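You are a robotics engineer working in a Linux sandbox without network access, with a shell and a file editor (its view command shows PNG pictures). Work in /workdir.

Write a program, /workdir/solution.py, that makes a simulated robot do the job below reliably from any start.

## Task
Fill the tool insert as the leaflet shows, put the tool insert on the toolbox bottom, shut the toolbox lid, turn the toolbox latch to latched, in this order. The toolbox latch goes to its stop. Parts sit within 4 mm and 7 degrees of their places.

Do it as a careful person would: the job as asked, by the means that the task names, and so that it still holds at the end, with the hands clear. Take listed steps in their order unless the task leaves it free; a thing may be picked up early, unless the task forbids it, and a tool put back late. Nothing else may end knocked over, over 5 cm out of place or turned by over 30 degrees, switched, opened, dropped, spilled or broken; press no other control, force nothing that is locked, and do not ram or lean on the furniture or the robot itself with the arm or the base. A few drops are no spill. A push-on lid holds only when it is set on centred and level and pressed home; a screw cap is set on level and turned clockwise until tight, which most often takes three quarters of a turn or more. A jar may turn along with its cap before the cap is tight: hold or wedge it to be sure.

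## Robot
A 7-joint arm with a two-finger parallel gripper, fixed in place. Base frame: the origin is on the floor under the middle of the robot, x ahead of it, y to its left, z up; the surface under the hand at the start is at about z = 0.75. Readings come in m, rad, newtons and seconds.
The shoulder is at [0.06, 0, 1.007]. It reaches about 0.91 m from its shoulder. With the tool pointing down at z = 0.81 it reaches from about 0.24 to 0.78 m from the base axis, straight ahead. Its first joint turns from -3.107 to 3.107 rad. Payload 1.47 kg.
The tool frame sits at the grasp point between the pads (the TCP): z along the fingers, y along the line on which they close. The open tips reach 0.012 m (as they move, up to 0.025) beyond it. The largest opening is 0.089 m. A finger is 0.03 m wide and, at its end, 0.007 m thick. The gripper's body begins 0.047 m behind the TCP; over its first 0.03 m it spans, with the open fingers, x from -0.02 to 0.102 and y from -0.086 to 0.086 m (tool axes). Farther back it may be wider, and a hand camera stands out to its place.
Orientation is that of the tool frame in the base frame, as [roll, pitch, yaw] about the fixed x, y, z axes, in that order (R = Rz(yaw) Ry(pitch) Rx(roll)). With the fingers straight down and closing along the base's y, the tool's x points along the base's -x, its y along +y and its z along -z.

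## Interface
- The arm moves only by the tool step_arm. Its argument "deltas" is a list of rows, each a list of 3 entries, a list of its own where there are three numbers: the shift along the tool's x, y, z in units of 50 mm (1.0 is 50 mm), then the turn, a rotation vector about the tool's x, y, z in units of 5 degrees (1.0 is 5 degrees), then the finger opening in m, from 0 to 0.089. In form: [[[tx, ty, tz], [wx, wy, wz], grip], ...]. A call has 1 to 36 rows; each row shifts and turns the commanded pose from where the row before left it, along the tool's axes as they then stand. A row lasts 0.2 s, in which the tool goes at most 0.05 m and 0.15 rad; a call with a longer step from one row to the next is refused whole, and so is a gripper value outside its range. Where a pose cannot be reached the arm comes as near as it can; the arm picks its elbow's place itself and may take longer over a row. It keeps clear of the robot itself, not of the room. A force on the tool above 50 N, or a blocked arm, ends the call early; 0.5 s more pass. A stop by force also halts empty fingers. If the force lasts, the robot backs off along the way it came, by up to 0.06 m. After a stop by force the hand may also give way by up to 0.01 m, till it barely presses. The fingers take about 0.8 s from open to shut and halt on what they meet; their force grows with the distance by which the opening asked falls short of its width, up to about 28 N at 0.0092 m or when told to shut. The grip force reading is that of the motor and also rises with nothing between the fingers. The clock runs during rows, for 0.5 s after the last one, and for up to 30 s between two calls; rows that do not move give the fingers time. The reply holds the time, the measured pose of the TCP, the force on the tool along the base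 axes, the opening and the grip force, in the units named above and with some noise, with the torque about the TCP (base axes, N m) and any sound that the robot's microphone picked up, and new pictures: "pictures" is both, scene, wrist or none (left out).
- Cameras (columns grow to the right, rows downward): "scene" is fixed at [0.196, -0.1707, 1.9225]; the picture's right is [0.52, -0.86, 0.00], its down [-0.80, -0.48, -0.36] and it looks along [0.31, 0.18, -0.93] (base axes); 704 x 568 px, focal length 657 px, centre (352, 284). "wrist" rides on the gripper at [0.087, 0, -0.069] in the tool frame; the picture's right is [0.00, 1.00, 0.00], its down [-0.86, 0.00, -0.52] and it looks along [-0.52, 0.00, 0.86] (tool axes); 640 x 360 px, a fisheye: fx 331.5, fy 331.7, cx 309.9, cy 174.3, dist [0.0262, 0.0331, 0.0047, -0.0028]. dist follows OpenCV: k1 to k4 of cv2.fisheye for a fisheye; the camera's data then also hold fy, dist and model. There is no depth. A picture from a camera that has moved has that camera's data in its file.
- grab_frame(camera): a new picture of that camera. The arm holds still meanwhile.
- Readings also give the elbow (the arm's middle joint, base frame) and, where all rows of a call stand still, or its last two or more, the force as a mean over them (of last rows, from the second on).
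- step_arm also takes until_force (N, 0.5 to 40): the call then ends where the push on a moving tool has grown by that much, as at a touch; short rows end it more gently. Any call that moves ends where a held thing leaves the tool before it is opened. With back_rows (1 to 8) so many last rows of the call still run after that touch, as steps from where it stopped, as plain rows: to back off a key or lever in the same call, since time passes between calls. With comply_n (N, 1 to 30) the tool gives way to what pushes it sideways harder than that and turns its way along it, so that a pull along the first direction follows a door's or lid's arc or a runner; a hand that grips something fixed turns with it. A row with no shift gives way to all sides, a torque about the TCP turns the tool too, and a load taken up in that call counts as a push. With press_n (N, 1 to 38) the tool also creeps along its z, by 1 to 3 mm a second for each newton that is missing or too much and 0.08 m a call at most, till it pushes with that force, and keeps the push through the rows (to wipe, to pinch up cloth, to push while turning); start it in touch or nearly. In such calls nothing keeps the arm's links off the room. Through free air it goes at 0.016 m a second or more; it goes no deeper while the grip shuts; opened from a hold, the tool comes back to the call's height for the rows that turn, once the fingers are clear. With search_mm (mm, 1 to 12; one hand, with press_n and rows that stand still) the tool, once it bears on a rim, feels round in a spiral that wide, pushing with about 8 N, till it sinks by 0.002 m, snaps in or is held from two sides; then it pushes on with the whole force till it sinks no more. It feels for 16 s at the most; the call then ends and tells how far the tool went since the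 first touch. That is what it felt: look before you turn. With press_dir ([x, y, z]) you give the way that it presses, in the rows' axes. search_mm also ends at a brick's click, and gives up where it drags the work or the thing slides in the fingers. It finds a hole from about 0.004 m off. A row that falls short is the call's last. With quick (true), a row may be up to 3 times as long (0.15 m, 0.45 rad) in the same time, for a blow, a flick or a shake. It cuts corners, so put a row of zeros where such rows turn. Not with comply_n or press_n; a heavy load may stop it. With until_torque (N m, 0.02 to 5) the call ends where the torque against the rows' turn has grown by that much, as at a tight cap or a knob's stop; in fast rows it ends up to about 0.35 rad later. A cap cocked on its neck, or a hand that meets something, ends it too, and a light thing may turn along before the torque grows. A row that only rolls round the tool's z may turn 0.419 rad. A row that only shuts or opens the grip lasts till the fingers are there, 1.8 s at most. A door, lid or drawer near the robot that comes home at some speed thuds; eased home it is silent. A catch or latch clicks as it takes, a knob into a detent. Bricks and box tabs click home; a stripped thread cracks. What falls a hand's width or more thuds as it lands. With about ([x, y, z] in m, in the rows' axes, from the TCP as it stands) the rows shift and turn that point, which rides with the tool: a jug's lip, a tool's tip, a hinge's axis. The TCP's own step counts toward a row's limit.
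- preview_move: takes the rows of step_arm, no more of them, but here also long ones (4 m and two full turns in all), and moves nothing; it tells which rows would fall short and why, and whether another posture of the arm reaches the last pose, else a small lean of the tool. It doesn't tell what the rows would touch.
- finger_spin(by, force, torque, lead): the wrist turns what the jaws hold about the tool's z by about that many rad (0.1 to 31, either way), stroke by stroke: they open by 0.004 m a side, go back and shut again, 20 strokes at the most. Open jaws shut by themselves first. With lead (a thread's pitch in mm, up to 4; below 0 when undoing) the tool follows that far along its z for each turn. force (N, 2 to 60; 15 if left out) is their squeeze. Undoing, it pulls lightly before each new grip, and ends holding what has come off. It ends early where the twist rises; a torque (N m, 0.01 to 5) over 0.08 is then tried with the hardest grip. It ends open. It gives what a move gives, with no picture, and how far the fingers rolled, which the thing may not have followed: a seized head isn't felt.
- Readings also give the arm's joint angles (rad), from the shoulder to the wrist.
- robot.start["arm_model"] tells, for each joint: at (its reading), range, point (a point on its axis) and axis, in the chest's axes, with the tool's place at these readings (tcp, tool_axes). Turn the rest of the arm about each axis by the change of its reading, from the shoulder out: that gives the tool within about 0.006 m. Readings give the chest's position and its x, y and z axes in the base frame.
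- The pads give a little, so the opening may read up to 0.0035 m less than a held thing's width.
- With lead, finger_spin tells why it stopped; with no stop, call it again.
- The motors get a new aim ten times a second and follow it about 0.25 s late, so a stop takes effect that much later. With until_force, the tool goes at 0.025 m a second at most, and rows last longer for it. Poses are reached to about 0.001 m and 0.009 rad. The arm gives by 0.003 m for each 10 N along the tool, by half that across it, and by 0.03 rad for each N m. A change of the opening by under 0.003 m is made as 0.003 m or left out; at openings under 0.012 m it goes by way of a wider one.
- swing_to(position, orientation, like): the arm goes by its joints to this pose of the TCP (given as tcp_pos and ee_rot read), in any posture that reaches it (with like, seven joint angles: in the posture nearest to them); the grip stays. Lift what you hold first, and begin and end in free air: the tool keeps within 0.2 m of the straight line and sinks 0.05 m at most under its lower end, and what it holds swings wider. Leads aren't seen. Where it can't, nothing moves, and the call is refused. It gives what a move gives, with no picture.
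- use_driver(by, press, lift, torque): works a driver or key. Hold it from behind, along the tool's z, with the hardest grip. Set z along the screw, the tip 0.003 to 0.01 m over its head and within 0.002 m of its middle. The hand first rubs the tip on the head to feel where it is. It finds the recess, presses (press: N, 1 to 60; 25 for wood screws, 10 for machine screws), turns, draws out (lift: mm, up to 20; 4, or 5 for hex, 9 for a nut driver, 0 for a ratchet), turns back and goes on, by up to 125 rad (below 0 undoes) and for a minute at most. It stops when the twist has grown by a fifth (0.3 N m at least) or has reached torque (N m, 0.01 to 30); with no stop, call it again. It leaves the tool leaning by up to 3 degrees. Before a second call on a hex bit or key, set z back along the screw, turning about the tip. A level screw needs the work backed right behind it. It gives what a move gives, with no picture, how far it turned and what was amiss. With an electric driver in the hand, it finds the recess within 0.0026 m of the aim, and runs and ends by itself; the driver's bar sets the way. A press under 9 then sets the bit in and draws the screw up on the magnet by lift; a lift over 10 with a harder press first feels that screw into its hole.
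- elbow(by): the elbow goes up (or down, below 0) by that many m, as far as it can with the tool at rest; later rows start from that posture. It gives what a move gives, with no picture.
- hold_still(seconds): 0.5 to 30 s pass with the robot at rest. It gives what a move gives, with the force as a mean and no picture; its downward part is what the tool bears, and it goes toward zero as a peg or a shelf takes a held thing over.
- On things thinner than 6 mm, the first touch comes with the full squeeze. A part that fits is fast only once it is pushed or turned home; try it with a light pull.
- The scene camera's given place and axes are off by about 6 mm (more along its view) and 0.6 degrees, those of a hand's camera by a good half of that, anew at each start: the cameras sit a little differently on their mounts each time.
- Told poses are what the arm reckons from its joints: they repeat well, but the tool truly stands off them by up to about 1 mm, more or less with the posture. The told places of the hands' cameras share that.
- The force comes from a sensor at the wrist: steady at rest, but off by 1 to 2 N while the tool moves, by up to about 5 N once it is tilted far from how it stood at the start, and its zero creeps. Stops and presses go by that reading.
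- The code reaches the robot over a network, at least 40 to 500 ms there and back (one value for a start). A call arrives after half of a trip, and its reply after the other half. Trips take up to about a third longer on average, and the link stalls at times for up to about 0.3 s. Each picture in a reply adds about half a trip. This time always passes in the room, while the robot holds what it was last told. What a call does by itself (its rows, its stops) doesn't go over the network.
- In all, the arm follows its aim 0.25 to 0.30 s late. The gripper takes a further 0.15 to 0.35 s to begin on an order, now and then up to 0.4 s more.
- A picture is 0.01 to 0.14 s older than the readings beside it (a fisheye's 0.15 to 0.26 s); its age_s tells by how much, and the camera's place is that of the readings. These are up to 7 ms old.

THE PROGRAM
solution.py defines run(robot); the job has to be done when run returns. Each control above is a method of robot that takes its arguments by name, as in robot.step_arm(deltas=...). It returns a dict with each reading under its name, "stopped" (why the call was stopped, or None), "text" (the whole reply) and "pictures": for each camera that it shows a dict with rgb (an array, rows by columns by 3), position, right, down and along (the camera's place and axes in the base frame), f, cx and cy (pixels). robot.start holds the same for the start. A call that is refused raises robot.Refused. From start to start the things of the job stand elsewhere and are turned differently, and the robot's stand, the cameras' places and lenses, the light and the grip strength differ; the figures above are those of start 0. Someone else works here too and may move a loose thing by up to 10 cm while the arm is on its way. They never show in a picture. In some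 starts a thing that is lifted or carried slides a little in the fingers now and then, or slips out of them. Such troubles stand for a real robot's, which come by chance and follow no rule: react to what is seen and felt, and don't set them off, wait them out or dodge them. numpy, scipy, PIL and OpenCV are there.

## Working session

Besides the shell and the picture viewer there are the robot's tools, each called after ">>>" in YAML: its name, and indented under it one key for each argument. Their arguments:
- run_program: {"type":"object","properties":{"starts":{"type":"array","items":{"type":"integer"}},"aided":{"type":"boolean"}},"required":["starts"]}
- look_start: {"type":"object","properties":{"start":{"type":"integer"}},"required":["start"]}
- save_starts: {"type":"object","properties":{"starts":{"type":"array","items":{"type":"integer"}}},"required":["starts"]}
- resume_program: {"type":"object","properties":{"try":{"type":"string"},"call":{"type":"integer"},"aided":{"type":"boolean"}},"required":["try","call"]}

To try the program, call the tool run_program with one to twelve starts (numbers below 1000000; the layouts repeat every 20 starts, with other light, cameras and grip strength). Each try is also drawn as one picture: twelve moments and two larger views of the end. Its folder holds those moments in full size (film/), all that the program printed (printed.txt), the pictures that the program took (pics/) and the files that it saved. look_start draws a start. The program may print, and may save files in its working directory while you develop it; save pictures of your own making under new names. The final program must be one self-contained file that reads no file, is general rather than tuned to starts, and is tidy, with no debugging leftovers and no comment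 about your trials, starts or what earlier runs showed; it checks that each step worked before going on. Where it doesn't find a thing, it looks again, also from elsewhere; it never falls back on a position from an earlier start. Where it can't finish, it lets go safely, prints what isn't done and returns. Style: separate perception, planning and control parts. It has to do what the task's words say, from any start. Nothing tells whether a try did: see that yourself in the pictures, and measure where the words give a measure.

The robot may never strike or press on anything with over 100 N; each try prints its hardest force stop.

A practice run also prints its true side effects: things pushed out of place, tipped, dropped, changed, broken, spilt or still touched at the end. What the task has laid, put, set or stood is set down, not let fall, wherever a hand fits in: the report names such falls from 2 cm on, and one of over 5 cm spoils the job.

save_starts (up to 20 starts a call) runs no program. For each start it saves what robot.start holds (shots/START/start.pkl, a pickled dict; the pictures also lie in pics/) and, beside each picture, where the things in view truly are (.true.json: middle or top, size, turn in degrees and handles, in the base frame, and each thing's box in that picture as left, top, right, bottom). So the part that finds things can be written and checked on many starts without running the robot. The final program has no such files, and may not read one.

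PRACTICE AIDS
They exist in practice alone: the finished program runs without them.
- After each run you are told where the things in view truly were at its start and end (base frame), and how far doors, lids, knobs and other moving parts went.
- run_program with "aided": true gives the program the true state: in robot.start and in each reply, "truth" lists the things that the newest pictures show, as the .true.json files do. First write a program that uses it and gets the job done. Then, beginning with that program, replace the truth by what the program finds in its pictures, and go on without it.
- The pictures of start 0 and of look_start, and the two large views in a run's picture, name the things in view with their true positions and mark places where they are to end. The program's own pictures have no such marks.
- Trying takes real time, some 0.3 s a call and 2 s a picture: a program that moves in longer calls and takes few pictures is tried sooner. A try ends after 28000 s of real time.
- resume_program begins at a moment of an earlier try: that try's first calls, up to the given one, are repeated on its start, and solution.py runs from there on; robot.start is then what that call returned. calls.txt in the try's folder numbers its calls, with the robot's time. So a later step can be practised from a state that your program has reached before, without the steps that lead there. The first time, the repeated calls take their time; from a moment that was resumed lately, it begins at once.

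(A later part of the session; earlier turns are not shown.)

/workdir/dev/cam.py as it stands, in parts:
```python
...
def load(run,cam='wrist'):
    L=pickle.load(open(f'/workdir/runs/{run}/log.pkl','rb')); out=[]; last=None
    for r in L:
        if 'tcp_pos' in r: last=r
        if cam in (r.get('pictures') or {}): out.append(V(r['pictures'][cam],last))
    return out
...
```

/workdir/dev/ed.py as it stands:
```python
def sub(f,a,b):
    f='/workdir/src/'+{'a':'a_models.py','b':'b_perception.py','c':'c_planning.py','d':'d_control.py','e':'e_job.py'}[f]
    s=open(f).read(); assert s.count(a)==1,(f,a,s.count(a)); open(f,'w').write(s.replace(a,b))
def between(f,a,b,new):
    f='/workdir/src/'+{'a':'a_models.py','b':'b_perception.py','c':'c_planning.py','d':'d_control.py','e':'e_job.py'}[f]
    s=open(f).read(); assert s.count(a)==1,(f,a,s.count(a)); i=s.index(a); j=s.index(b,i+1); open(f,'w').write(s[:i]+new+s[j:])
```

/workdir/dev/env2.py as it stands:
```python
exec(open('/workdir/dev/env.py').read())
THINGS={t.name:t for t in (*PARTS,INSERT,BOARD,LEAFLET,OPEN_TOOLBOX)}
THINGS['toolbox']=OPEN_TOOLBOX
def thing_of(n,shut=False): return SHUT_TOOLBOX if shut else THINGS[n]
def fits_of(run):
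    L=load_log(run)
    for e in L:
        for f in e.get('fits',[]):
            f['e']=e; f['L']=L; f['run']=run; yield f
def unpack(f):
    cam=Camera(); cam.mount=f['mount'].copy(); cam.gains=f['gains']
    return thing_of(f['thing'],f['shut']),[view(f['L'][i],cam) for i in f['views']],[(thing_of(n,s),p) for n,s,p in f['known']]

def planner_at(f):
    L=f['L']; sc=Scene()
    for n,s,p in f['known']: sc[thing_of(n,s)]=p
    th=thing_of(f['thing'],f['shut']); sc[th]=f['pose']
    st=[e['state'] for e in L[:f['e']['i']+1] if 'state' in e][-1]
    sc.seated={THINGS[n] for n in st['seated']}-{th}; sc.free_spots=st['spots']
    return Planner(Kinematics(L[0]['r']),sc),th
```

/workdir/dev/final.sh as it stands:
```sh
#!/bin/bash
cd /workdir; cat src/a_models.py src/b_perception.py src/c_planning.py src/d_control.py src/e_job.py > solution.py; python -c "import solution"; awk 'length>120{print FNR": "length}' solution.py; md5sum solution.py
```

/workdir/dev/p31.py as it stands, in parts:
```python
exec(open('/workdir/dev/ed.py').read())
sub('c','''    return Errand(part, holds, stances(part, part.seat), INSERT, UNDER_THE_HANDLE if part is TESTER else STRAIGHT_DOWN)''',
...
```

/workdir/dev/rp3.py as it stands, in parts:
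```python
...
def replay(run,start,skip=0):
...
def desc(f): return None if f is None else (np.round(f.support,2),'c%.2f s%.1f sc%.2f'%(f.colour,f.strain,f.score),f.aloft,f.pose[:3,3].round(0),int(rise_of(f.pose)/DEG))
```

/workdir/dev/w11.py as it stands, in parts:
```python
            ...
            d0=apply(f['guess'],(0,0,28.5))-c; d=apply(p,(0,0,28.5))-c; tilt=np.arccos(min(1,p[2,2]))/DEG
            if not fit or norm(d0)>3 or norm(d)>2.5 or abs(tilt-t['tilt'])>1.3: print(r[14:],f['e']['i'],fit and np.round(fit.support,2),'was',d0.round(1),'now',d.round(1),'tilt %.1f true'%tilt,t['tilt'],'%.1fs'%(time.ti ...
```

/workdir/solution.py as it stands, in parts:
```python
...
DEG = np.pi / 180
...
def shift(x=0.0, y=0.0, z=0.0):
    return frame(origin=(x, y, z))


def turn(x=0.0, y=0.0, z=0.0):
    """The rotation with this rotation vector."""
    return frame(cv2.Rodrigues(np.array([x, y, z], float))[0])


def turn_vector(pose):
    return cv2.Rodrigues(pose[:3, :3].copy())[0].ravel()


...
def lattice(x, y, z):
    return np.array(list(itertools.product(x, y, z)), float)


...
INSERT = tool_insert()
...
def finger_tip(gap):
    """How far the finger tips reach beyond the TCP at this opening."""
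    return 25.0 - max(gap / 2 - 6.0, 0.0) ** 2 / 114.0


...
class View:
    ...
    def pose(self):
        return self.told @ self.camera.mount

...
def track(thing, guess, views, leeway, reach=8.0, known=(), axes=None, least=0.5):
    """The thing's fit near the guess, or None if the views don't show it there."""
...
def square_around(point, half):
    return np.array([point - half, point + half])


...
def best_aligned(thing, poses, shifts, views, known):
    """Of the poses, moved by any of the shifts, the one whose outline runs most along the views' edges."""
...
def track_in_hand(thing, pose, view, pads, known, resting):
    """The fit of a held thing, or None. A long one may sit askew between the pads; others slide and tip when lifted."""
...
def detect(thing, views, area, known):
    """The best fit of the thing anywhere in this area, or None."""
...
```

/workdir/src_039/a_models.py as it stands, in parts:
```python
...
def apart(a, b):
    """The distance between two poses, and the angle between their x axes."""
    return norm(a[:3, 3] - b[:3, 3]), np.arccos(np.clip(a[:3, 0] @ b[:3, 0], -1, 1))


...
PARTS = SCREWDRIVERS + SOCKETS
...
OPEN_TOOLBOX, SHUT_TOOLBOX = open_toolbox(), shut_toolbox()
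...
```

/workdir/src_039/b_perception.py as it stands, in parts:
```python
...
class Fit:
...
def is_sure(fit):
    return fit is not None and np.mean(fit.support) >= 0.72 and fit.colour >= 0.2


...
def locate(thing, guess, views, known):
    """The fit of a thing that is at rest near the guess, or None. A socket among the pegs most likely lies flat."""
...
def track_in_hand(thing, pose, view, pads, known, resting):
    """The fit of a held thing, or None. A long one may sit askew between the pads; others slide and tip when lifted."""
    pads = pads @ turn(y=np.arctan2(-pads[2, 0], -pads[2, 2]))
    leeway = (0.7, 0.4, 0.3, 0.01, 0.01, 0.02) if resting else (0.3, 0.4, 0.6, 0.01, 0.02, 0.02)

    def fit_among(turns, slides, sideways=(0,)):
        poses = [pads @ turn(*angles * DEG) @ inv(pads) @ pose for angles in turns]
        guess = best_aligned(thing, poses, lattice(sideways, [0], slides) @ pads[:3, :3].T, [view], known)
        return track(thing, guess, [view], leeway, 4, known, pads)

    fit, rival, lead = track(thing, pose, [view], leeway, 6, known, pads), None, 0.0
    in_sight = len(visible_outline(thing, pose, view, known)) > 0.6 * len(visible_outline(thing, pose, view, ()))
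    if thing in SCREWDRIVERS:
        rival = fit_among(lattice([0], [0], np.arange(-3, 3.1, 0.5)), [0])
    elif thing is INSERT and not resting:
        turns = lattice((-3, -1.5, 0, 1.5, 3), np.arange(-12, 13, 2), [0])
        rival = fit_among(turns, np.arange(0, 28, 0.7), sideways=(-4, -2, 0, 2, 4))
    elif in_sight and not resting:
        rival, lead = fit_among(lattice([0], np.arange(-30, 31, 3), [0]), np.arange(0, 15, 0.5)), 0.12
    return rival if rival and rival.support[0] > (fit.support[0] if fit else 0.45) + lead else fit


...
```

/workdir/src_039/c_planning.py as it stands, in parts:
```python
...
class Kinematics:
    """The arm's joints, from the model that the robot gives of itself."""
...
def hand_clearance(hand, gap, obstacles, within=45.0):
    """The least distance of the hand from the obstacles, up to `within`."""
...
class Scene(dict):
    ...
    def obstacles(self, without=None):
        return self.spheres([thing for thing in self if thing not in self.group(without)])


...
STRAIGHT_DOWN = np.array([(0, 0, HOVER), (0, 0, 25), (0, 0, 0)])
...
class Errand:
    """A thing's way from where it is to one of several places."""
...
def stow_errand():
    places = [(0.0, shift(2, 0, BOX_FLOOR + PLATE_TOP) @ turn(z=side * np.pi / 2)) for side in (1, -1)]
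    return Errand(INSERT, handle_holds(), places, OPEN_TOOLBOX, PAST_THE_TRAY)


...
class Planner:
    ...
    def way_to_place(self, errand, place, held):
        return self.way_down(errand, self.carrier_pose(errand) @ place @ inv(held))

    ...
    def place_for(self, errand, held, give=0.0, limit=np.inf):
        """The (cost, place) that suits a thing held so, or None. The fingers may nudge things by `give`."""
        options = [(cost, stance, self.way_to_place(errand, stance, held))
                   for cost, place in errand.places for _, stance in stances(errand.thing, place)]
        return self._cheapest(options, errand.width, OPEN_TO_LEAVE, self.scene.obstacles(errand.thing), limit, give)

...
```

View /workdir/v/in040a.png

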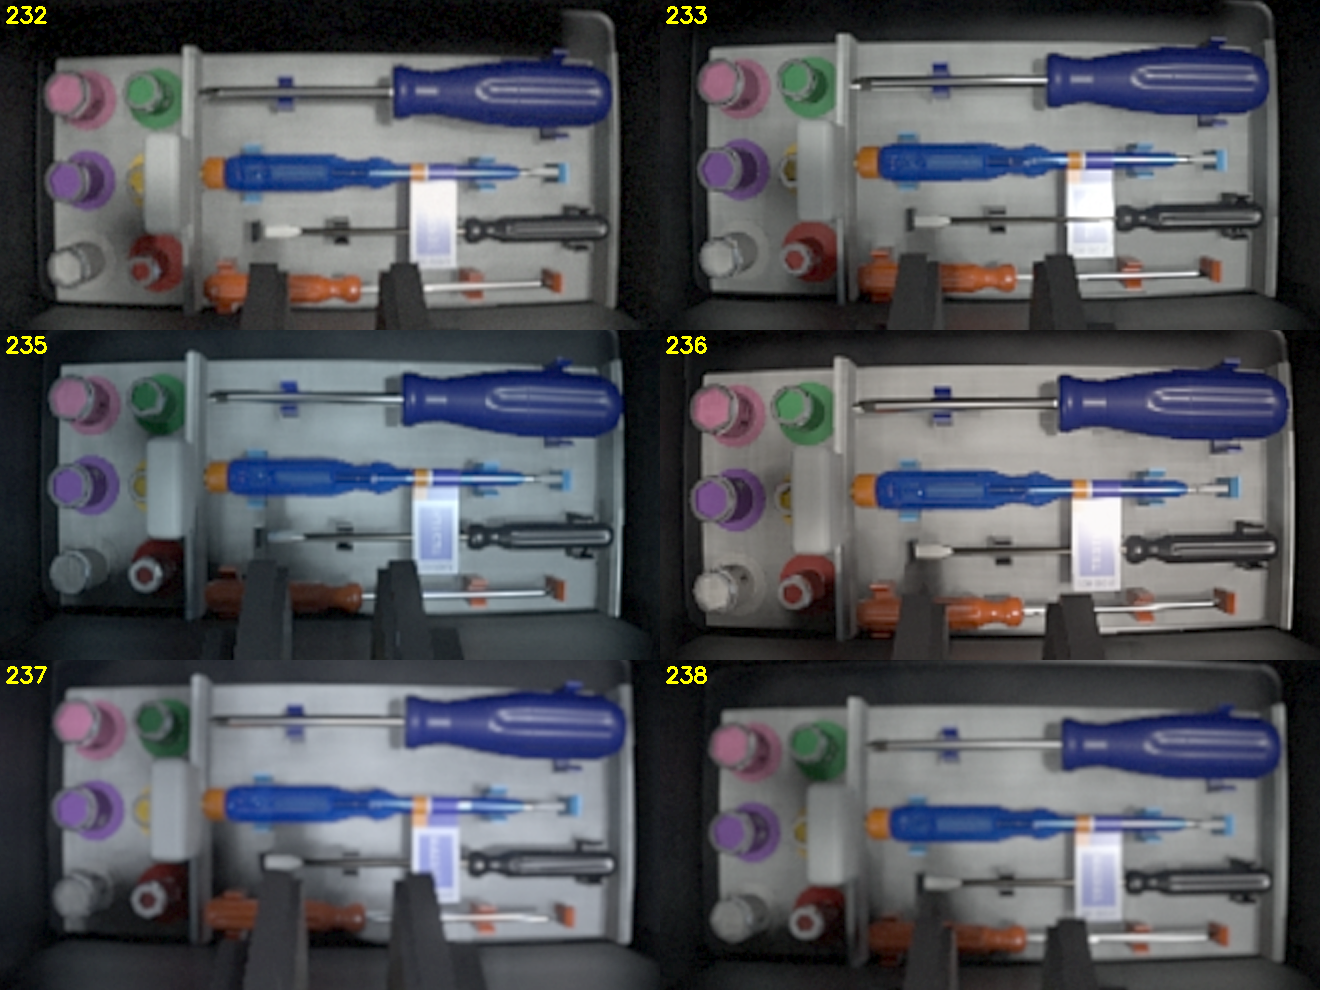

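View /workdir/v/in040b.png

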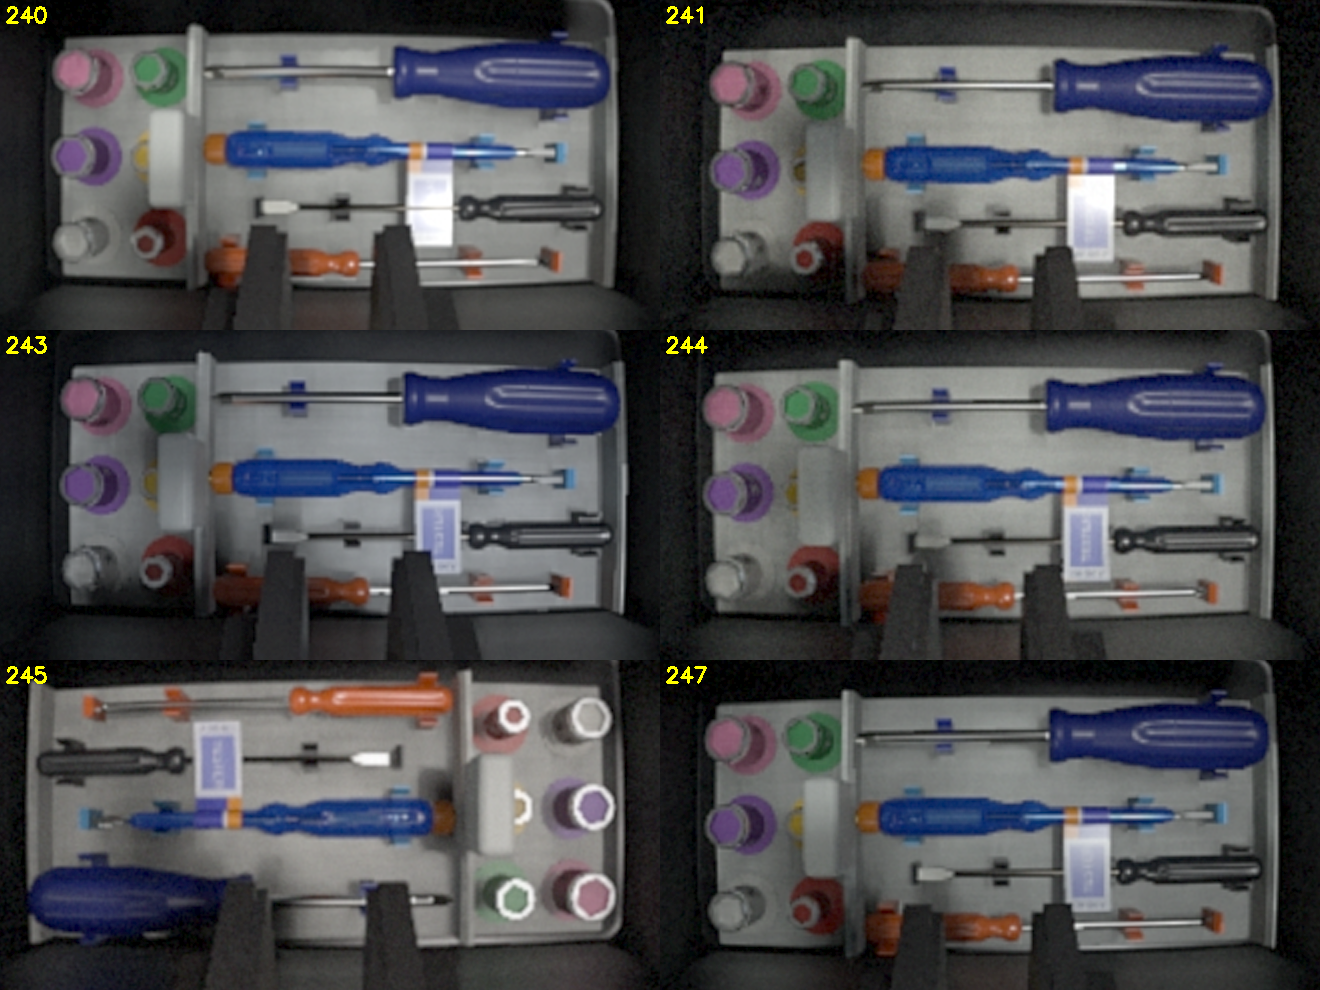

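View /workdir/v/stops_235.png

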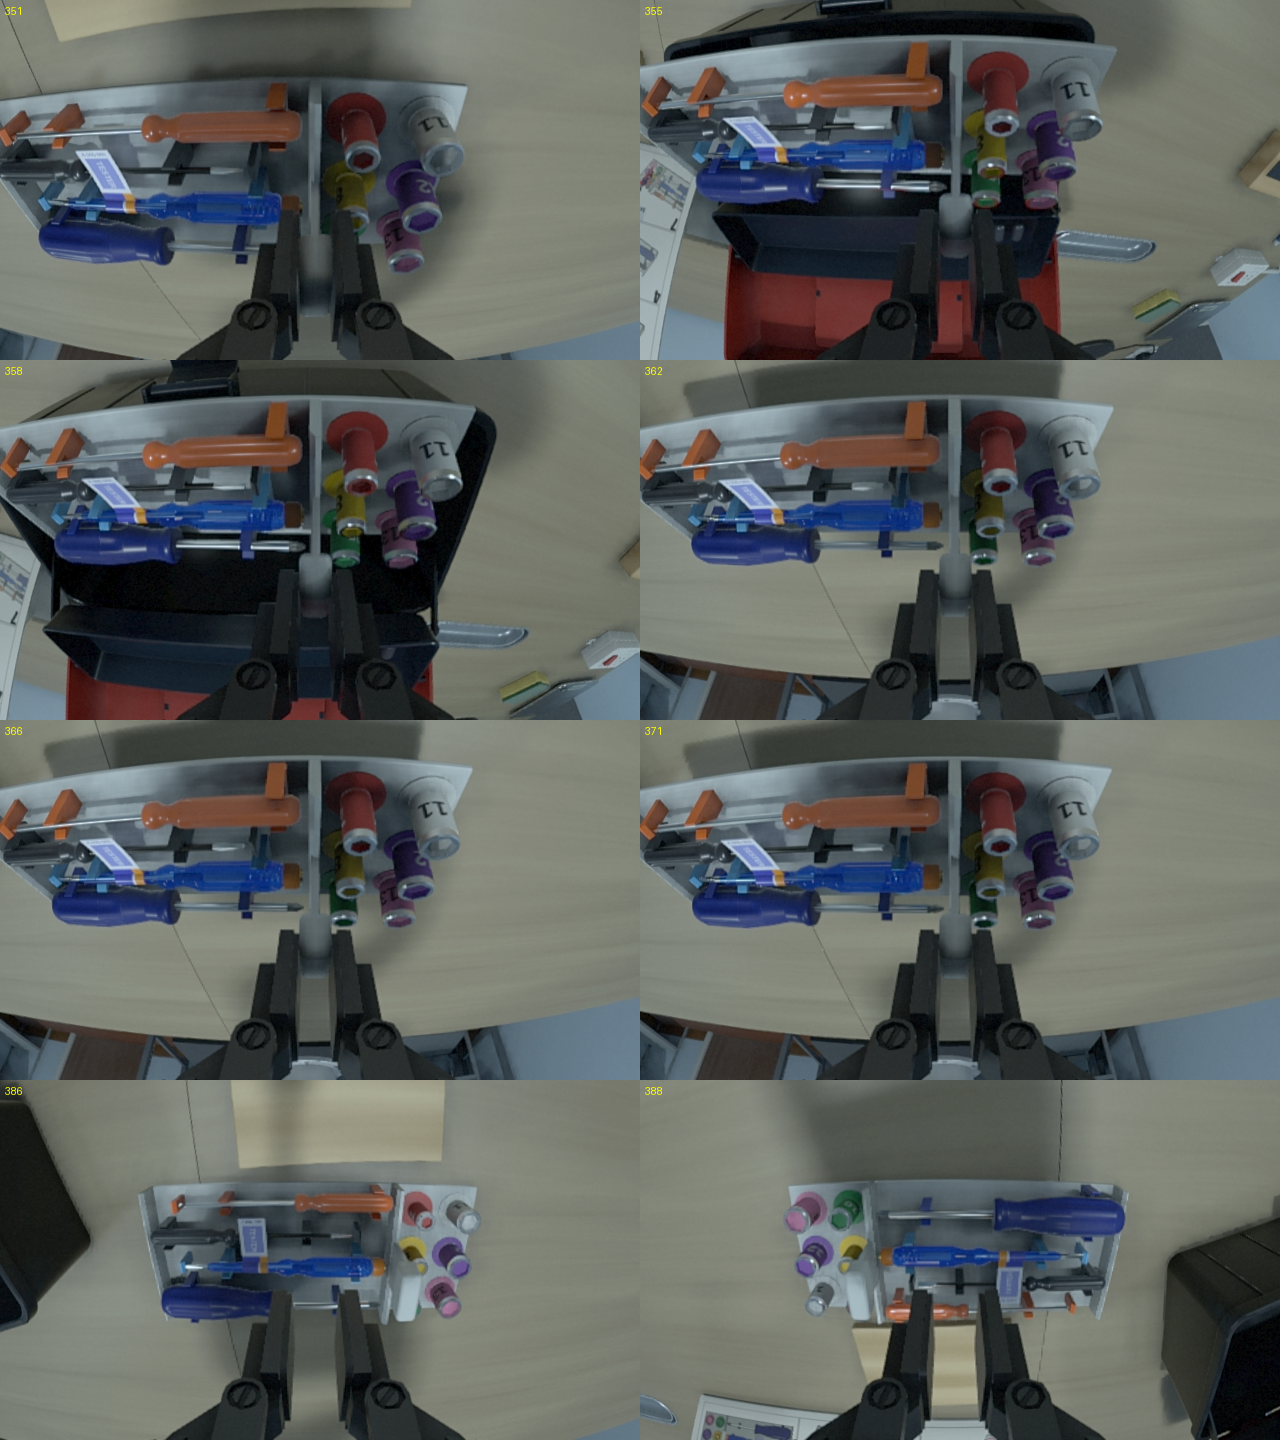

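```bash
cd /workdir; export OMP_NUM_THREADS=1 OPENBLAS_NUM_THREADS=1; mkdir -p shots/235; [ -f shots/235/start.pkl ] || cp shots/15/start.pkl shots/235/start.pkl; sed -n '/^def handle_holds/,/^def pinched/p;/^def stow_errand/,/^def rim_drag/p' solution.py; sed -n '/def place_for/,/def grasp_for/p;/def _crowding/,/def place_for/p' solution.py; cat > /tmp/h5.py <<'E'
exec(open('/workdir/dev/rp3.py').read())
V,sc,N=replay('040_start235',235)
vs=[V(334,20),V(336,20)]; f=detect(INSERT,vs,square_around(sc[INSERT][:3,3],60),[]); print('insert',desc(f))
v0=V(351,9); held=inv(v0.hand)@f.pose; print('hand pitch',np.degrees(np.arccos(-v0.hand[2,2])))
W=INSERT.width
for n in (351,355,358,362,366,371):
    v=V(n,W); pads=v.hand@shift(z=finger_tip(W)-5); pose=v.hand@held
    t=time.time(); g=track_in_hand(INSERT,pose,v,pads,[],n==351); dt=time.time()-t
    P=pads@turn(y=np.arctan2(-pads[2,0],-pads[2,2]))
    def rel(g): 
        if g is None: return None
        d=inv(P)@g.pose@inv(pose)@P; return np.round(g.support,2),d[:3,3].round(1),(turn_vector(d)/DEG).round(1)
    poses=[P@turn(*a*DEG)@inv(P)@pose for a in lattice((-3,0,3),np.arange(-30,31,2),[0])]
    guess=best_aligned(INSERT,poses,lattice(range(-12,13,2),[0],np.arange(0,28,1.0))@P[:3,:3].T,[v],[])
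    h=track(INSERT,guess,[v],(0.3,0.4,0.6,0.01,0.02,0.02),4,[],P)
    print(n,'now',rel(g),'%.1fs'%dt,'| wide',rel(h))
E
time python /tmp/h5.py 2>&1 | cut -c1-220 | tail -12
```

```text
def handle_holds():
    """Holds on the insert's handle; a deep one leaves it room to slide."""
    return [(abs(pitch) / 10 + (21 - depth) / 3,
             hold(np.eye(4), HANDLE.mean(axis=0), hand_pose(heading, pitch * DEG), INSERT.width, depth))
            for heading, pitch, depth in itertools.product((np.pi / 2, -np.pi / 2), (0, -10, 10, 20), (21, 17, 12))]


def pinched(held):
def stow_errand():
    places = [(0.0, shift(2, 0, BOX_FLOOR + PLATE_TOP) @ turn(z=side * np.pi / 2)) for side in (1, -1)]
    return Errand(INSERT, handle_holds(), places, OPEN_TOOLBOX, PAST_THE_TRAY)


# ---- The hand's paths at the toolbox, in its frame

OPEN_AT_TOOLBOX = 48.0


def rim_drag(point):
    def _crowding(way, gap, obstacles, give=0.0):
        """The cost of coming down this way, by how little room it leaves."""
        room = np.inf if lowest_point(way[-1], gap) + give > TABLE + 0.4 else -np.inf
        for hand in way[::-1]:
            if room + give >= 0.3:
                room = min(room, hand_clearance(hand, gap, obstacles, within=3.5))
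        return np.inf if room + give < 0.3 else 0.8 * (3.5 - room) ** 2

    def _cheapest(self, options, width, slack, obstacles, limit, give):
        """Of the (cost, choice, way), the (cost with crowding, choice) that is least and in reach, or None.

        The fingers come down open by `slack` more than the width, and must be able to close to it.
        """
        rated = [(cost + self._crowding(way, width + slack, obstacles, give), cost, choice, way)
                 for cost, choice, way in options if cost < limit and self.kinematics.may_reach(way[-1])]
        best = None
        for at_least, cost, choice, way in sorted(rated, key=lambda option: option[0]):
            if at_least < limit and hand_clearance(way[-1], width, obstacles) + give > 0:
                steps = np.concatenate([np.linspace(a, b, 8) for a, b in zip(way, way[1:])])
                cost += self._crowding(steps, width + slack, obstacles, give)
                if cost < limit and self.posture(way, obstacles) is not None:
                    best, limit = (cost, choice), cost - 0.05
        return best

    def place_for(self, errand, held, give=0.0, limit=np.inf):
    def place_for(self, errand, held, give=0.0, limit=np.inf):
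        """The (cost, place) that suits a thing held so, or None. The fingers may nudge things by `give`."""
        options = [(cost, stance, self.way_to_place(errand, stance, held))
                   for cost, place in errand.places for _, stance in stances(errand.thing, place)]
        return self._cheapest(options, errand.width, OPEN_TO_LEAVE, self.scene.obstacles(errand.thing), limit, give)

    def grasp_for(self, errand, give=0.0):
insert (array([0.72, 0.75]), 'c0.57 s0.1 sc0.90', False, array([544.,  27., 753.]), 0)
hand pitch 10.100657963221119
351 now None 0.1s | wide None
355 now None 1.4s | wide (array([0.54]), array([ 4. , -0.4, 22. ]), array([-0.7, 20.4, -0.2]))
358 now None 1.4s | wide (array([0.55]), array([ 4. , -0.6, 21.9]), array([-0.4, 20.4, -0.2]))
362 now None 1.3s | wide None
366 now None 1.4s | wide None
371 now None 1.4s | wide None
real	0m32.205s
user	0m33.939s
sys	0m1.404s
```

```bash
cd /workdir; rm -rf shots/235; sed -n 414,452p solution.py
```

```text
class View:
    """A picture of the wrist camera, with the hand's pose and opening at that time."""

    def __init__(self, picture, camera, hand, gap):
        self.camera, self.hand = camera, hand
        self.fingers = Thing("fingers", blocks(*(b + [[-1, -0.6, 0], [1, 0.6, 1]] for b in finger_boxes(gap)[:6])))
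        axes = Rotation.from_matrix(np.transpose([picture["right"], picture["down"], picture["along"]]))
        self.told = frame(axes.as_matrix(), 1000 * np.array(picture["position"]))
        self.focal = np.array([picture["f"], picture.get("fy", picture["f"])])
        self.centre = np.array([picture["cx"], picture["cy"]])
        self.distortion = np.r_[1.0, picture["dist"]]
        image = cv2.GaussianBlur(picture["rgb"].astype(np.float32), (0, 0), 0.7) * camera.gains
        self.image = image * float(COLOURS["wood"][1] / np.percentile(image[::4, ::4, 1], 65))
        self.size = np.array(image.shape[1::-1])
        self._chances = {}

    @property
    def pose(self):
        return self.told @ self.camera.mount

    @property
    def eye(self):
        return self.pose[:3, 3]

    @property
    def way(self):
        return self.pose[:3, 2]

    def project(self, points):
        local = apply(inv(self.pose), points)
        off_axis = np.hypot(local[..., :1], local[..., 1:2]) + 1e-9
        angle = np.arctan2(off_axis, local[..., 2:])
        bent = angle * np.polyval(self.distortion[::-1], np.minimum(angle, 1.3) ** 2)
        return self.centre + self.focal * local[..., :2] * bent / off_axis

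    def sample(self, pixels, image=None):
        image = self.image if image is None else image
        return cv2.remap(image, pixels.astype(np.float32), None, cv2.INTER_LINEAR)
```

>>> save_starts:
  starts: [235]

```text
shots/235: start.pkl, pics/000_scene.true.json, pics/000_wrist.true.json
```

```bash
cd /workdir; export OMP_NUM_THREADS=1 OPENBLAS_NUM_THREADS=1; cat > /tmp/h5.py <<'E'
exec(open('/workdir/dev/rp3.py').read())
V,sc,N=replay('040_start235',235); print('calibrated',sc[INSERT][:3,3])
W=INSERT.width
vs=[V(334,20),V(336,20)]; f=locate(INSERT,sc[INSERT],vs,[]); print('insert',desc(f))
for n in (345,347):
    f=track(INSERT,f.pose,[V(n,W+9)],(3,3,0,0,0,0.05),6,[]); print(n,desc(f))
v0=V(351,W); held=inv(v0.hand)@f.pose; print('hand pitch',np.degrees(np.arccos(-v0.hand[2,2])))
out={}
for n in (351,355,358,362,366,371):
    v=V(n,W); pads=v.hand@shift(z=finger_tip(W)-5); pose=v.hand@held
    t=time.time(); g=track_in_hand(INSERT,pose,v,pads,[],n==351); dt=time.time()-t
    P=pads@turn(y=np.arctan2(-pads[2,0],-pads[2,2]))
    def rel(g): 
        if g is None: return None
        d=inv(P)@g.pose@inv(pose)@P; return np.round(g.support,2),d[:3,3].round(1),(turn_vector(d)/DEG).round(1)
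    def wide(side):
        poses=[P@turn(*a*DEG)@inv(P)@pose for a in lattice((-3,-1.5,0,1.5,3),np.arange(-26,27,2),[0])]
        guess=best_aligned(INSERT,poses,lattice(side,[0],np.arange(0,28,0.7))@P[:3,:3].T,[v],[])
        return track(INSERT,guess,[v],(0.3,0.4,0.6,0.01,0.02,0.02),4,[],P)
    h=wide((-4,-2,0,2,4)); h2=wide(range(-8,9,2))
    print(n,'now',rel(g),'%.1fs'%dt,'| wide',rel(h),'| wider',rel(h2))
    if n==351 and g: held=inv(v.hand)@g.pose
    out[n]=(v.hand,h2 and h2.pose)
pickle.dump((out,{t.name:p for t,p in sc.items()},f.pose),open('/tmp/h5.pkl','wb'))
E
time python /tmp/h5.py 2>&1 | cut -c1-260 | tail -12
```

```text
calibrated [544.69  24.56 753.5 ]
insert (array([0.72, 0.75]), 'c0.57 s0.1 sc0.90', False, array([544.,  27., 754.]), 0)
345 (array([0.71]), 'c0.56 s0.0 sc0.88', False, array([544.,  27., 754.]), 0)
347 (array([0.54]), 'c0.47 s0.0 sc0.68', False, array([543.,  27., 754.]), 0)
hand pitch 10.150855461799193
351 now None 0.1s | wide None | wider None
355 now None 1.8s | wide (array([0.54]), array([ 4.3, -0.3, 21.8]), array([-0.7, 20.4,  0.1])) | wider (array([0.54]), array([ 4.3, -0.3, 21.8]), array([-0.7, 20.4,  0.1]))
358 now None 1.8s | wide (array([0.55]), array([ 4.2, -0.5, 21.9]), array([-0.4, 20.7,  0.1])) | wider (array([0.55]), array([ 4.2, -0.5, 21.9]), array([-0.4, 20.7,  0.1]))
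362 now None 1.7s | wide None | wider None
366 now None 1.4s | wide None | wider None
371 now None 1.3s | wide None | wider None
real	1m2.853s
user	1m4.610s
sys	0m2.871s
```

```bash
cd /workdir; export OMP_NUM_THREADS=1 OPENBLAS_NUM_THREADS=1; cat > /tmp/h6.py <<'E'
exec(open('/workdir/dev/rp3.py').read())
V,sc,N=replay('040_start235',235)
W=INSERT.width
K=lambda p:[(q,p@q.seat) for q in PARTS]
vs=[V(334,20),V(336,20)]; f=locate(INSERT,sc[INSERT],vs,K(sc[INSERT])); print('insert',desc(f))
for n in (345,347):
    f=track(INSERT,f.pose,[V(n,W+9)],(3,3,0,0,0,0.05),6,K(f.pose)); print(n,desc(f))
v0=V(351,W); held=inv(v0.hand)@f.pose
out={}
for n in (351,355,358,362,366,371):
    v=V(n,W); pads=v.hand@shift(z=finger_tip(W)-5); pose=v.hand@held
    g=track_in_hand(INSERT,pose,v,pads,K(pose),n==351)
    P=pads@turn(y=np.arctan2(-pads[2,0],-pads[2,2]))
    def rel(g): 
        if g is None: return None
        d=inv(P)@g.pose@inv(pose)@P; return np.round(g.support,2),d[:3,3].round(1),(turn_vector(d)/DEG).round(1)
    def wide(side,known):
        poses=[P@turn(*a*DEG)@inv(P)@pose for a in lattice((-3,-1.5,0,1.5,3),np.arange(-26,27,2),[0])]
        guess=best_aligned(INSERT,poses,lattice(side,[0],np.arange(0,28,0.7))@P[:3,:3].T,[v],known)
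        return track(INSERT,guess,[v],(0.3,0.4,0.6,0.01,0.02,0.02),4,known,P,least=0.2),track(INSERT,guess,[v],(0.3,0.4,0.6,0.01,0.02,0.02),4,K(guess),P,least=0.2)
    h,h2=wide((-4,-2,0,2,4),K(pose))
    print(n,'now',rel(g),'| wide',rel(h),'| riders moved',rel(h2))
    if n==351 and g: held=inv(v.hand)@g.pose
    out[n]=(v.hand,h2 and h2.pose)
pickle.dump((out,{t.name:p for t,p in sc.items()},f.pose),open('/tmp/h5.pkl','wb'))
E
time python /tmp/h6.py 2>&1 | cut -c1-260 | tail -12
```

```text
insert (array([0.83, 0.89]), 'c0.57 s0.2 sc1.02', False, array([544.,  27., 754.]), 0)
345 (array([0.86]), 'c0.72 s0.0 sc1.08', False, array([544.,  27., 754.]), 0)
347 (array([0.69]), 'c0.74 s0.0 sc0.91', False, array([543.,  27., 754.]), 0)
351 now (array([0.6]), array([ 0.1, -0.5, -0.4]), array([0.7, 0. , 0.2])) | wide (array([0.53]), array([ 1.8, -0.1, -1. ]), array([ 1.4, -2.8,  0.2])) | riders moved (array([0.52]), array([ 1.8, -0.1, -0.9]), array([ 1.4, -2.8,  0.2]))
355 now None | wide (array([0.58]), array([ 4.5, -0.1, 21.8]), array([-1.8, 20.5, -0.2])) | riders moved (array([0.73]), array([ 4.5, -0.1, 21.8]), array([-1.7, 20.5, -0.2]))
358 now None | wide (array([0.62]), array([ 4.5, -0.3, 21.7]), array([-1.5, 20.6, -0.2])) | riders moved (array([0.73]), array([ 4.5, -0.2, 21.8]), array([-1.5, 20.5, -0.2]))
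362 now None | wide (array([0.47]), array([ 4.2, -0.2, 22.6]), array([-0.2, 21.7,  0.2])) | riders moved (array([0.56]), array([ 4.2, -0.2, 22.7]), array([-0.2, 21.6,  0.3]))
366 now None | wide (array([0.52]), array([ 4.3, -0.2, 22.2]), array([-0.4, 20.2,  0.2])) | riders moved (array([0.64]), array([ 4.4, -0.3, 22.1]), array([-0.3, 20.3,  0.2]))
371 now None | wide (array([0.46]), array([ 4. , -0.3, 22. ]), array([-0.5, 19.9,  0.1])) | riders moved (array([0.6]), array([ 4.2, -0.3, 21.5]), array([-0.1, 19.8,  0.2]))
real	0m36.367s
user	0m35.939s
sys	0m0.815s
```

```bash
cd /workdir; export OMP_NUM_THREADS=1 OPENBLAS_NUM_THREADS=1; python - <<'E'
exec(open('/workdir/dev/ed.py').read())
sub('b','''        turns = lattice((-3, -1.5, 0, 1.5, 3), np.arange(-12, 13, 2), [0])
        rival = fit_among(turns, np.arange(0, 28, 0.7), sideways=(-4, -2, 0, 2, 4))
''','''        for tilt in (12, 28):
            turns = lattice((-3, -1.5, 0, 1.5, 3), np.arange(-tilt, tilt + 1, 2), [0])
            rival = fit_among(turns, np.arange(0, 28, 0.7), sideways=(-4, -2, 0, 2, 4))
            if fit or rival:
                break
''')
E
cat > /tmp/h7.py <<'E'
exec(open('/workdir/dev/rp3.py').read())
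V,sc,N=replay('040_start235',235)
W=INSERT.width
K=lambda p:[(q,p@q.seat) for q in PARTS]
S=pickle.load(open('/workdir/shots/235/start.pkl','rb'))
vs=[V(329,20),V(332,20)]; sc[OPEN_TOOLBOX]=detect(OPEN_TOOLBOX,vs,square_around(sc[OPEN_TOOLBOX][:3,3],60),[]).pose
f=locate(INSERT,sc[INSERT],[V(334,20),V(336,20)],K(sc[INSERT])); held=inv(V(351,W).hand)@f.pose
sc[INSERT]=f.pose
for q in PARTS: sc[q]=f.pose@q.seat; sc.seated.add(q)
pl=Planner(Kinematics(S),sc); e=stow_errand()
def show(held):
    found=pl.place_for(e,held) or pl.place_for(e,held,give=2.0)
    if not found: return None
    way=pl.way_to_place(e,found[1],held); loc=inv(sc[OPEN_TOOLBOX])@way[-1]
    return round(found[0],1),'tcp',loc[:3,3].round(0),'z',loc[:3,2].round(2),'clear',[round(float(hand_clearance(h,W+4,sc.obstacles(INSERT))),1) for h in way]
print('as gripped',show(held))
for n in (351,355,358,362,366,371):
    v=V(n,W); pads=v.hand@shift(z=finger_tip(W)-5); pose=v.hand@held
    t=time.time(); g=track_in_hand(INSERT,pose,v,pads,K(pose),n==351); dt=time.time()-t
    print(n,g and (np.round(g.support,2),np.round(apart(pose,g.pose),2),'tilt %.1f'%np.degrees(np.arccos(g.pose[2,2]))),'%.1fs'%dt)
    if g: held=inv(v.hand)@g.pose
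    if n in (355,358): print('   plan',show(held))
back=Errand(INSERT,[],[(0.0,f.pose)],None,STRAIGHT_DOWN); print('back',pl.place_for(back,held) is not None)
E
time python /tmp/h7.py 2>&1 | cut -c1-260 | tail -14
```

```text
Traceback (most recent call last):
  File "/tmp/h7.py", line 6, in <module>
    vs=[V(329,20),V(332,20)]; sc[OPEN_TOOLBOX]=detect(OPEN_TOOLBOX,vs,square_around(sc[OPEN_TOOLBOX][:3,3],60),[]).pose
                                               ^^^^^^^^^^^^^^^^^^^^^^^^^^^^^^^^^^^^^^^^^^^^^^^^^^^^^^^^^^^^^^^^^^^^^^^^
AttributeError: 'NoneType' object has no attribute 'pose'
real	0m8.897s
user	0m8.129s
sys	0m0.921s
```

```bash
cd /workdir; export OMP_NUM_THREADS=1 OPENBLAS_NUM_THREADS=1; sed -i 's|sc\[OPEN_TOOLBOX\]=detect(.*$|tb=locate(OPEN_TOOLBOX,locate(OPEN_TOOLBOX,sc[OPEN_TOOLBOX],[V(n,88) for n in N[:4]],sc.known(OPEN_TOOLBOX)).pose,vs,sc.known(OPEN_TOOLBOX)); print("box",desc(tb)); sc[OPEN_TOOLBOX]=tb.pose|' /tmp/h7.py; time python /tmp/h7.py 2>&1 | cut -c1-260 | tail -14
```

```text
box (array([0.89, 0.98]), 'c0.74 s0.5 sc1.13', False, array([591., 337., 750.]), 0)
as gripped (np.float64(0.0), 'tcp', array([-3., 51., 66.]), 'z', array([ 0.18,  0.  , -0.98]), 'clear', [45.0, 30.1, 29.3, 27.2, 7.0])
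351 (array([0.59]), array([1.52, 0.01]), 'tilt 0.7') 0.1s
355 (array([0.57]), array([28.16,  0.03]), 'tilt 20.1') 5.1s
   plan (np.float64(0.6), 'tcp', array([-13.,  53.,  85.]), 'z', array([ 0.51, -0.02, -0.86]), 'clear', [45.0, 45.0, 32.3, 29.3, 2.6])
358 (array([0.75]), array([0.5, 0. ]), 'tilt 20.1') 1.8s
   plan (np.float64(0.5), 'tcp', array([-13.,  53.,  85.]), 'z', array([ 0.51, -0.01, -0.86]), 'clear', [45.0, 45.0, 32.2, 29.2, 2.7])
362 (array([0.61]), array([1.4 , 0.01]), 'tilt 20.4') 1.7s
366 (array([0.65]), array([1., 0.]), 'tilt 19.9') 1.7s
371 (array([0.61]), array([0.65, 0.  ]), 'tilt 19.3') 1.6s
back True
real	0m20.525s
user	0m20.180s
sys	0m0.793s
```

```bash
cd /workdir; export OMP_NUM_THREADS=1 OPENBLAS_NUM_THREADS=1; cat > /tmp/h8.py <<'E'
exec(open('/workdir/dev/rp3.py').read())
W=INSERT.width; K=lambda p:[(q,p@q.seat) for q in PARTS]
first={232:366,233:374,236:364,237:353,238:347,240:350,241:372,243:346,244:370,245:365,247:385}
for s,c in first.items():
    try:
        V,sc,N=replay('040_start%d'%s,s%20); i=N.index(c); ns=N[i-9:i]
        vs=[V(n,20) for n in ns[:2]]; p=sc[INSERT]
        f=locate(INSERT,p,vs,K(p))
        if not is_sure(f): f=detect(INSERT,vs,square_around(p[:3,3],130),[]) or f
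        for n in ns[4:6]: f=track(INSERT,f.pose,[V(n,W+9)],(3,3,0,0,0,0.05),6,K(f.pose)) or f
        held=inv(V(ns[6],W).hand)@f.pose; row=[]
        for n in ns[6:]:
            v=V(n,W); pads=v.hand@shift(z=finger_tip(W)-5); pose=v.hand@held
            t=time.time(); g=track_in_hand(INSERT,pose,v,pads,K(pose),n==ns[6]); dt=time.time()-t
            row.append('%d: %s %.1fs'%(n,g and 'sup %.2f moved %.1f tilt %.1f'%(g.support[0],apart(pose,g.pose)[0],np.degrees(np.arccos(g.pose[2,2]))),dt))
            if g: held=inv(v.hand)@g.pose
        print(s,' | '.join(row),flush=True)
    except Exception as x: print(s,'replay failed',repr(x)[:80],flush=True)
E
time timeout 330 python /tmp/h8.py 2>&1 | cut -c1-220 | tail -14
```

```text
232 352: sup 0.57 moved 1.7 tilt 1.1 0.1s | 357: sup 0.69 moved 6.7 tilt 4.6 1.7s | 359: sup 0.74 moved 1.0 tilt 2.0 1.8s
233 359: sup 0.59 moved 0.6 tilt 0.3 0.1s | 364: sup 0.73 moved 4.4 tilt 0.4 1.7s | 366: sup 0.77 moved 0.4 tilt 1.0 1.7s
236 349: sup 0.61 moved 0.3 tilt 0.5 0.1s | 354: sup 0.70 moved 0.3 tilt 0.4 1.6s | 356: sup 0.75 moved 0.2 tilt 1.5 1.6s
237 replay failed AttributeError("'NoneType' object has no attribute 'pose'")
238 333: sup 0.64 moved 1.0 tilt 0.7 0.1s | 337: sup 0.73 moved 3.4 tilt 0.9 1.6s | 339: sup 0.76 moved 0.1 tilt 0.7 1.6s
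240 335: sup 0.62 moved 0.7 tilt 0.6 0.1s | 340: sup 0.74 moved 0.8 tilt 0.1 1.9s | 342: sup 0.79 moved 0.2 tilt 0.4 1.9s
241 356: sup 0.59 moved 0.8 tilt 0.4 0.1s | 362: sup 0.76 moved 0.5 tilt 0.2 1.8s | 364: sup 0.81 moved 0.2 tilt 1.3 1.8s
243 331: sup 0.59 moved 0.8 tilt 0.1 0.1s | 336: sup 0.71 moved 0.6 tilt 0.4 1.8s | 338: sup 0.74 moved 0.1 tilt 2.7 1.9s
244 355: sup 0.62 moved 0.5 tilt 0.4 0.1s | 360: sup 0.71 moved 0.3 tilt 0.7 1.8s | 362: sup 0.72 moved 0.3 tilt 0.5 1.8s
245 349: sup 0.69 moved 0.7 tilt 0.2 0.1s | 355: sup 0.71 moved 10.5 tilt 9.8 1.6s | 357: sup 0.77 moved 0.1 tilt 1.0 1.5s
247 370: sup 0.57 moved 1.0 tilt 0.4 0.1s | 375: sup 0.75 moved 1.4 tilt 0.8 1.6s | 377: sup 0.80 moved 0.2 tilt 1.6 1.6s
real	2m0.091s
user	2m0.221s
sys	0m4.625s
```

```bash
cd /workdir; dev/final.sh; diff dev/final_039.py solution.py; cp solution.py dev/final_041.py; rm -rf src_041; cp -r src src_041
```

```text
1dc3d81af24db48731a2db9eb51e5deb  solution.py
845,846c845,849
<         turns = lattice((-3, -1.5, 0, 1.5, 3), np.arange(-12, 13, 2), [0])
<         rival = fit_among(turns, np.arange(0, 28, 0.7), sideways=(-4, -2, 0, 2, 4))
---
>         for tilt in (12, 28):
>             turns = lattice((-3, -1.5, 0, 1.5, 3), np.arange(-tilt, tilt + 1, 2), [0])
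>             rival = fit_among(turns, np.arange(0, 28, 0.7), sideways=(-4, -2, 0, 2, 4))
>             if fit or rival:
>                 break
```

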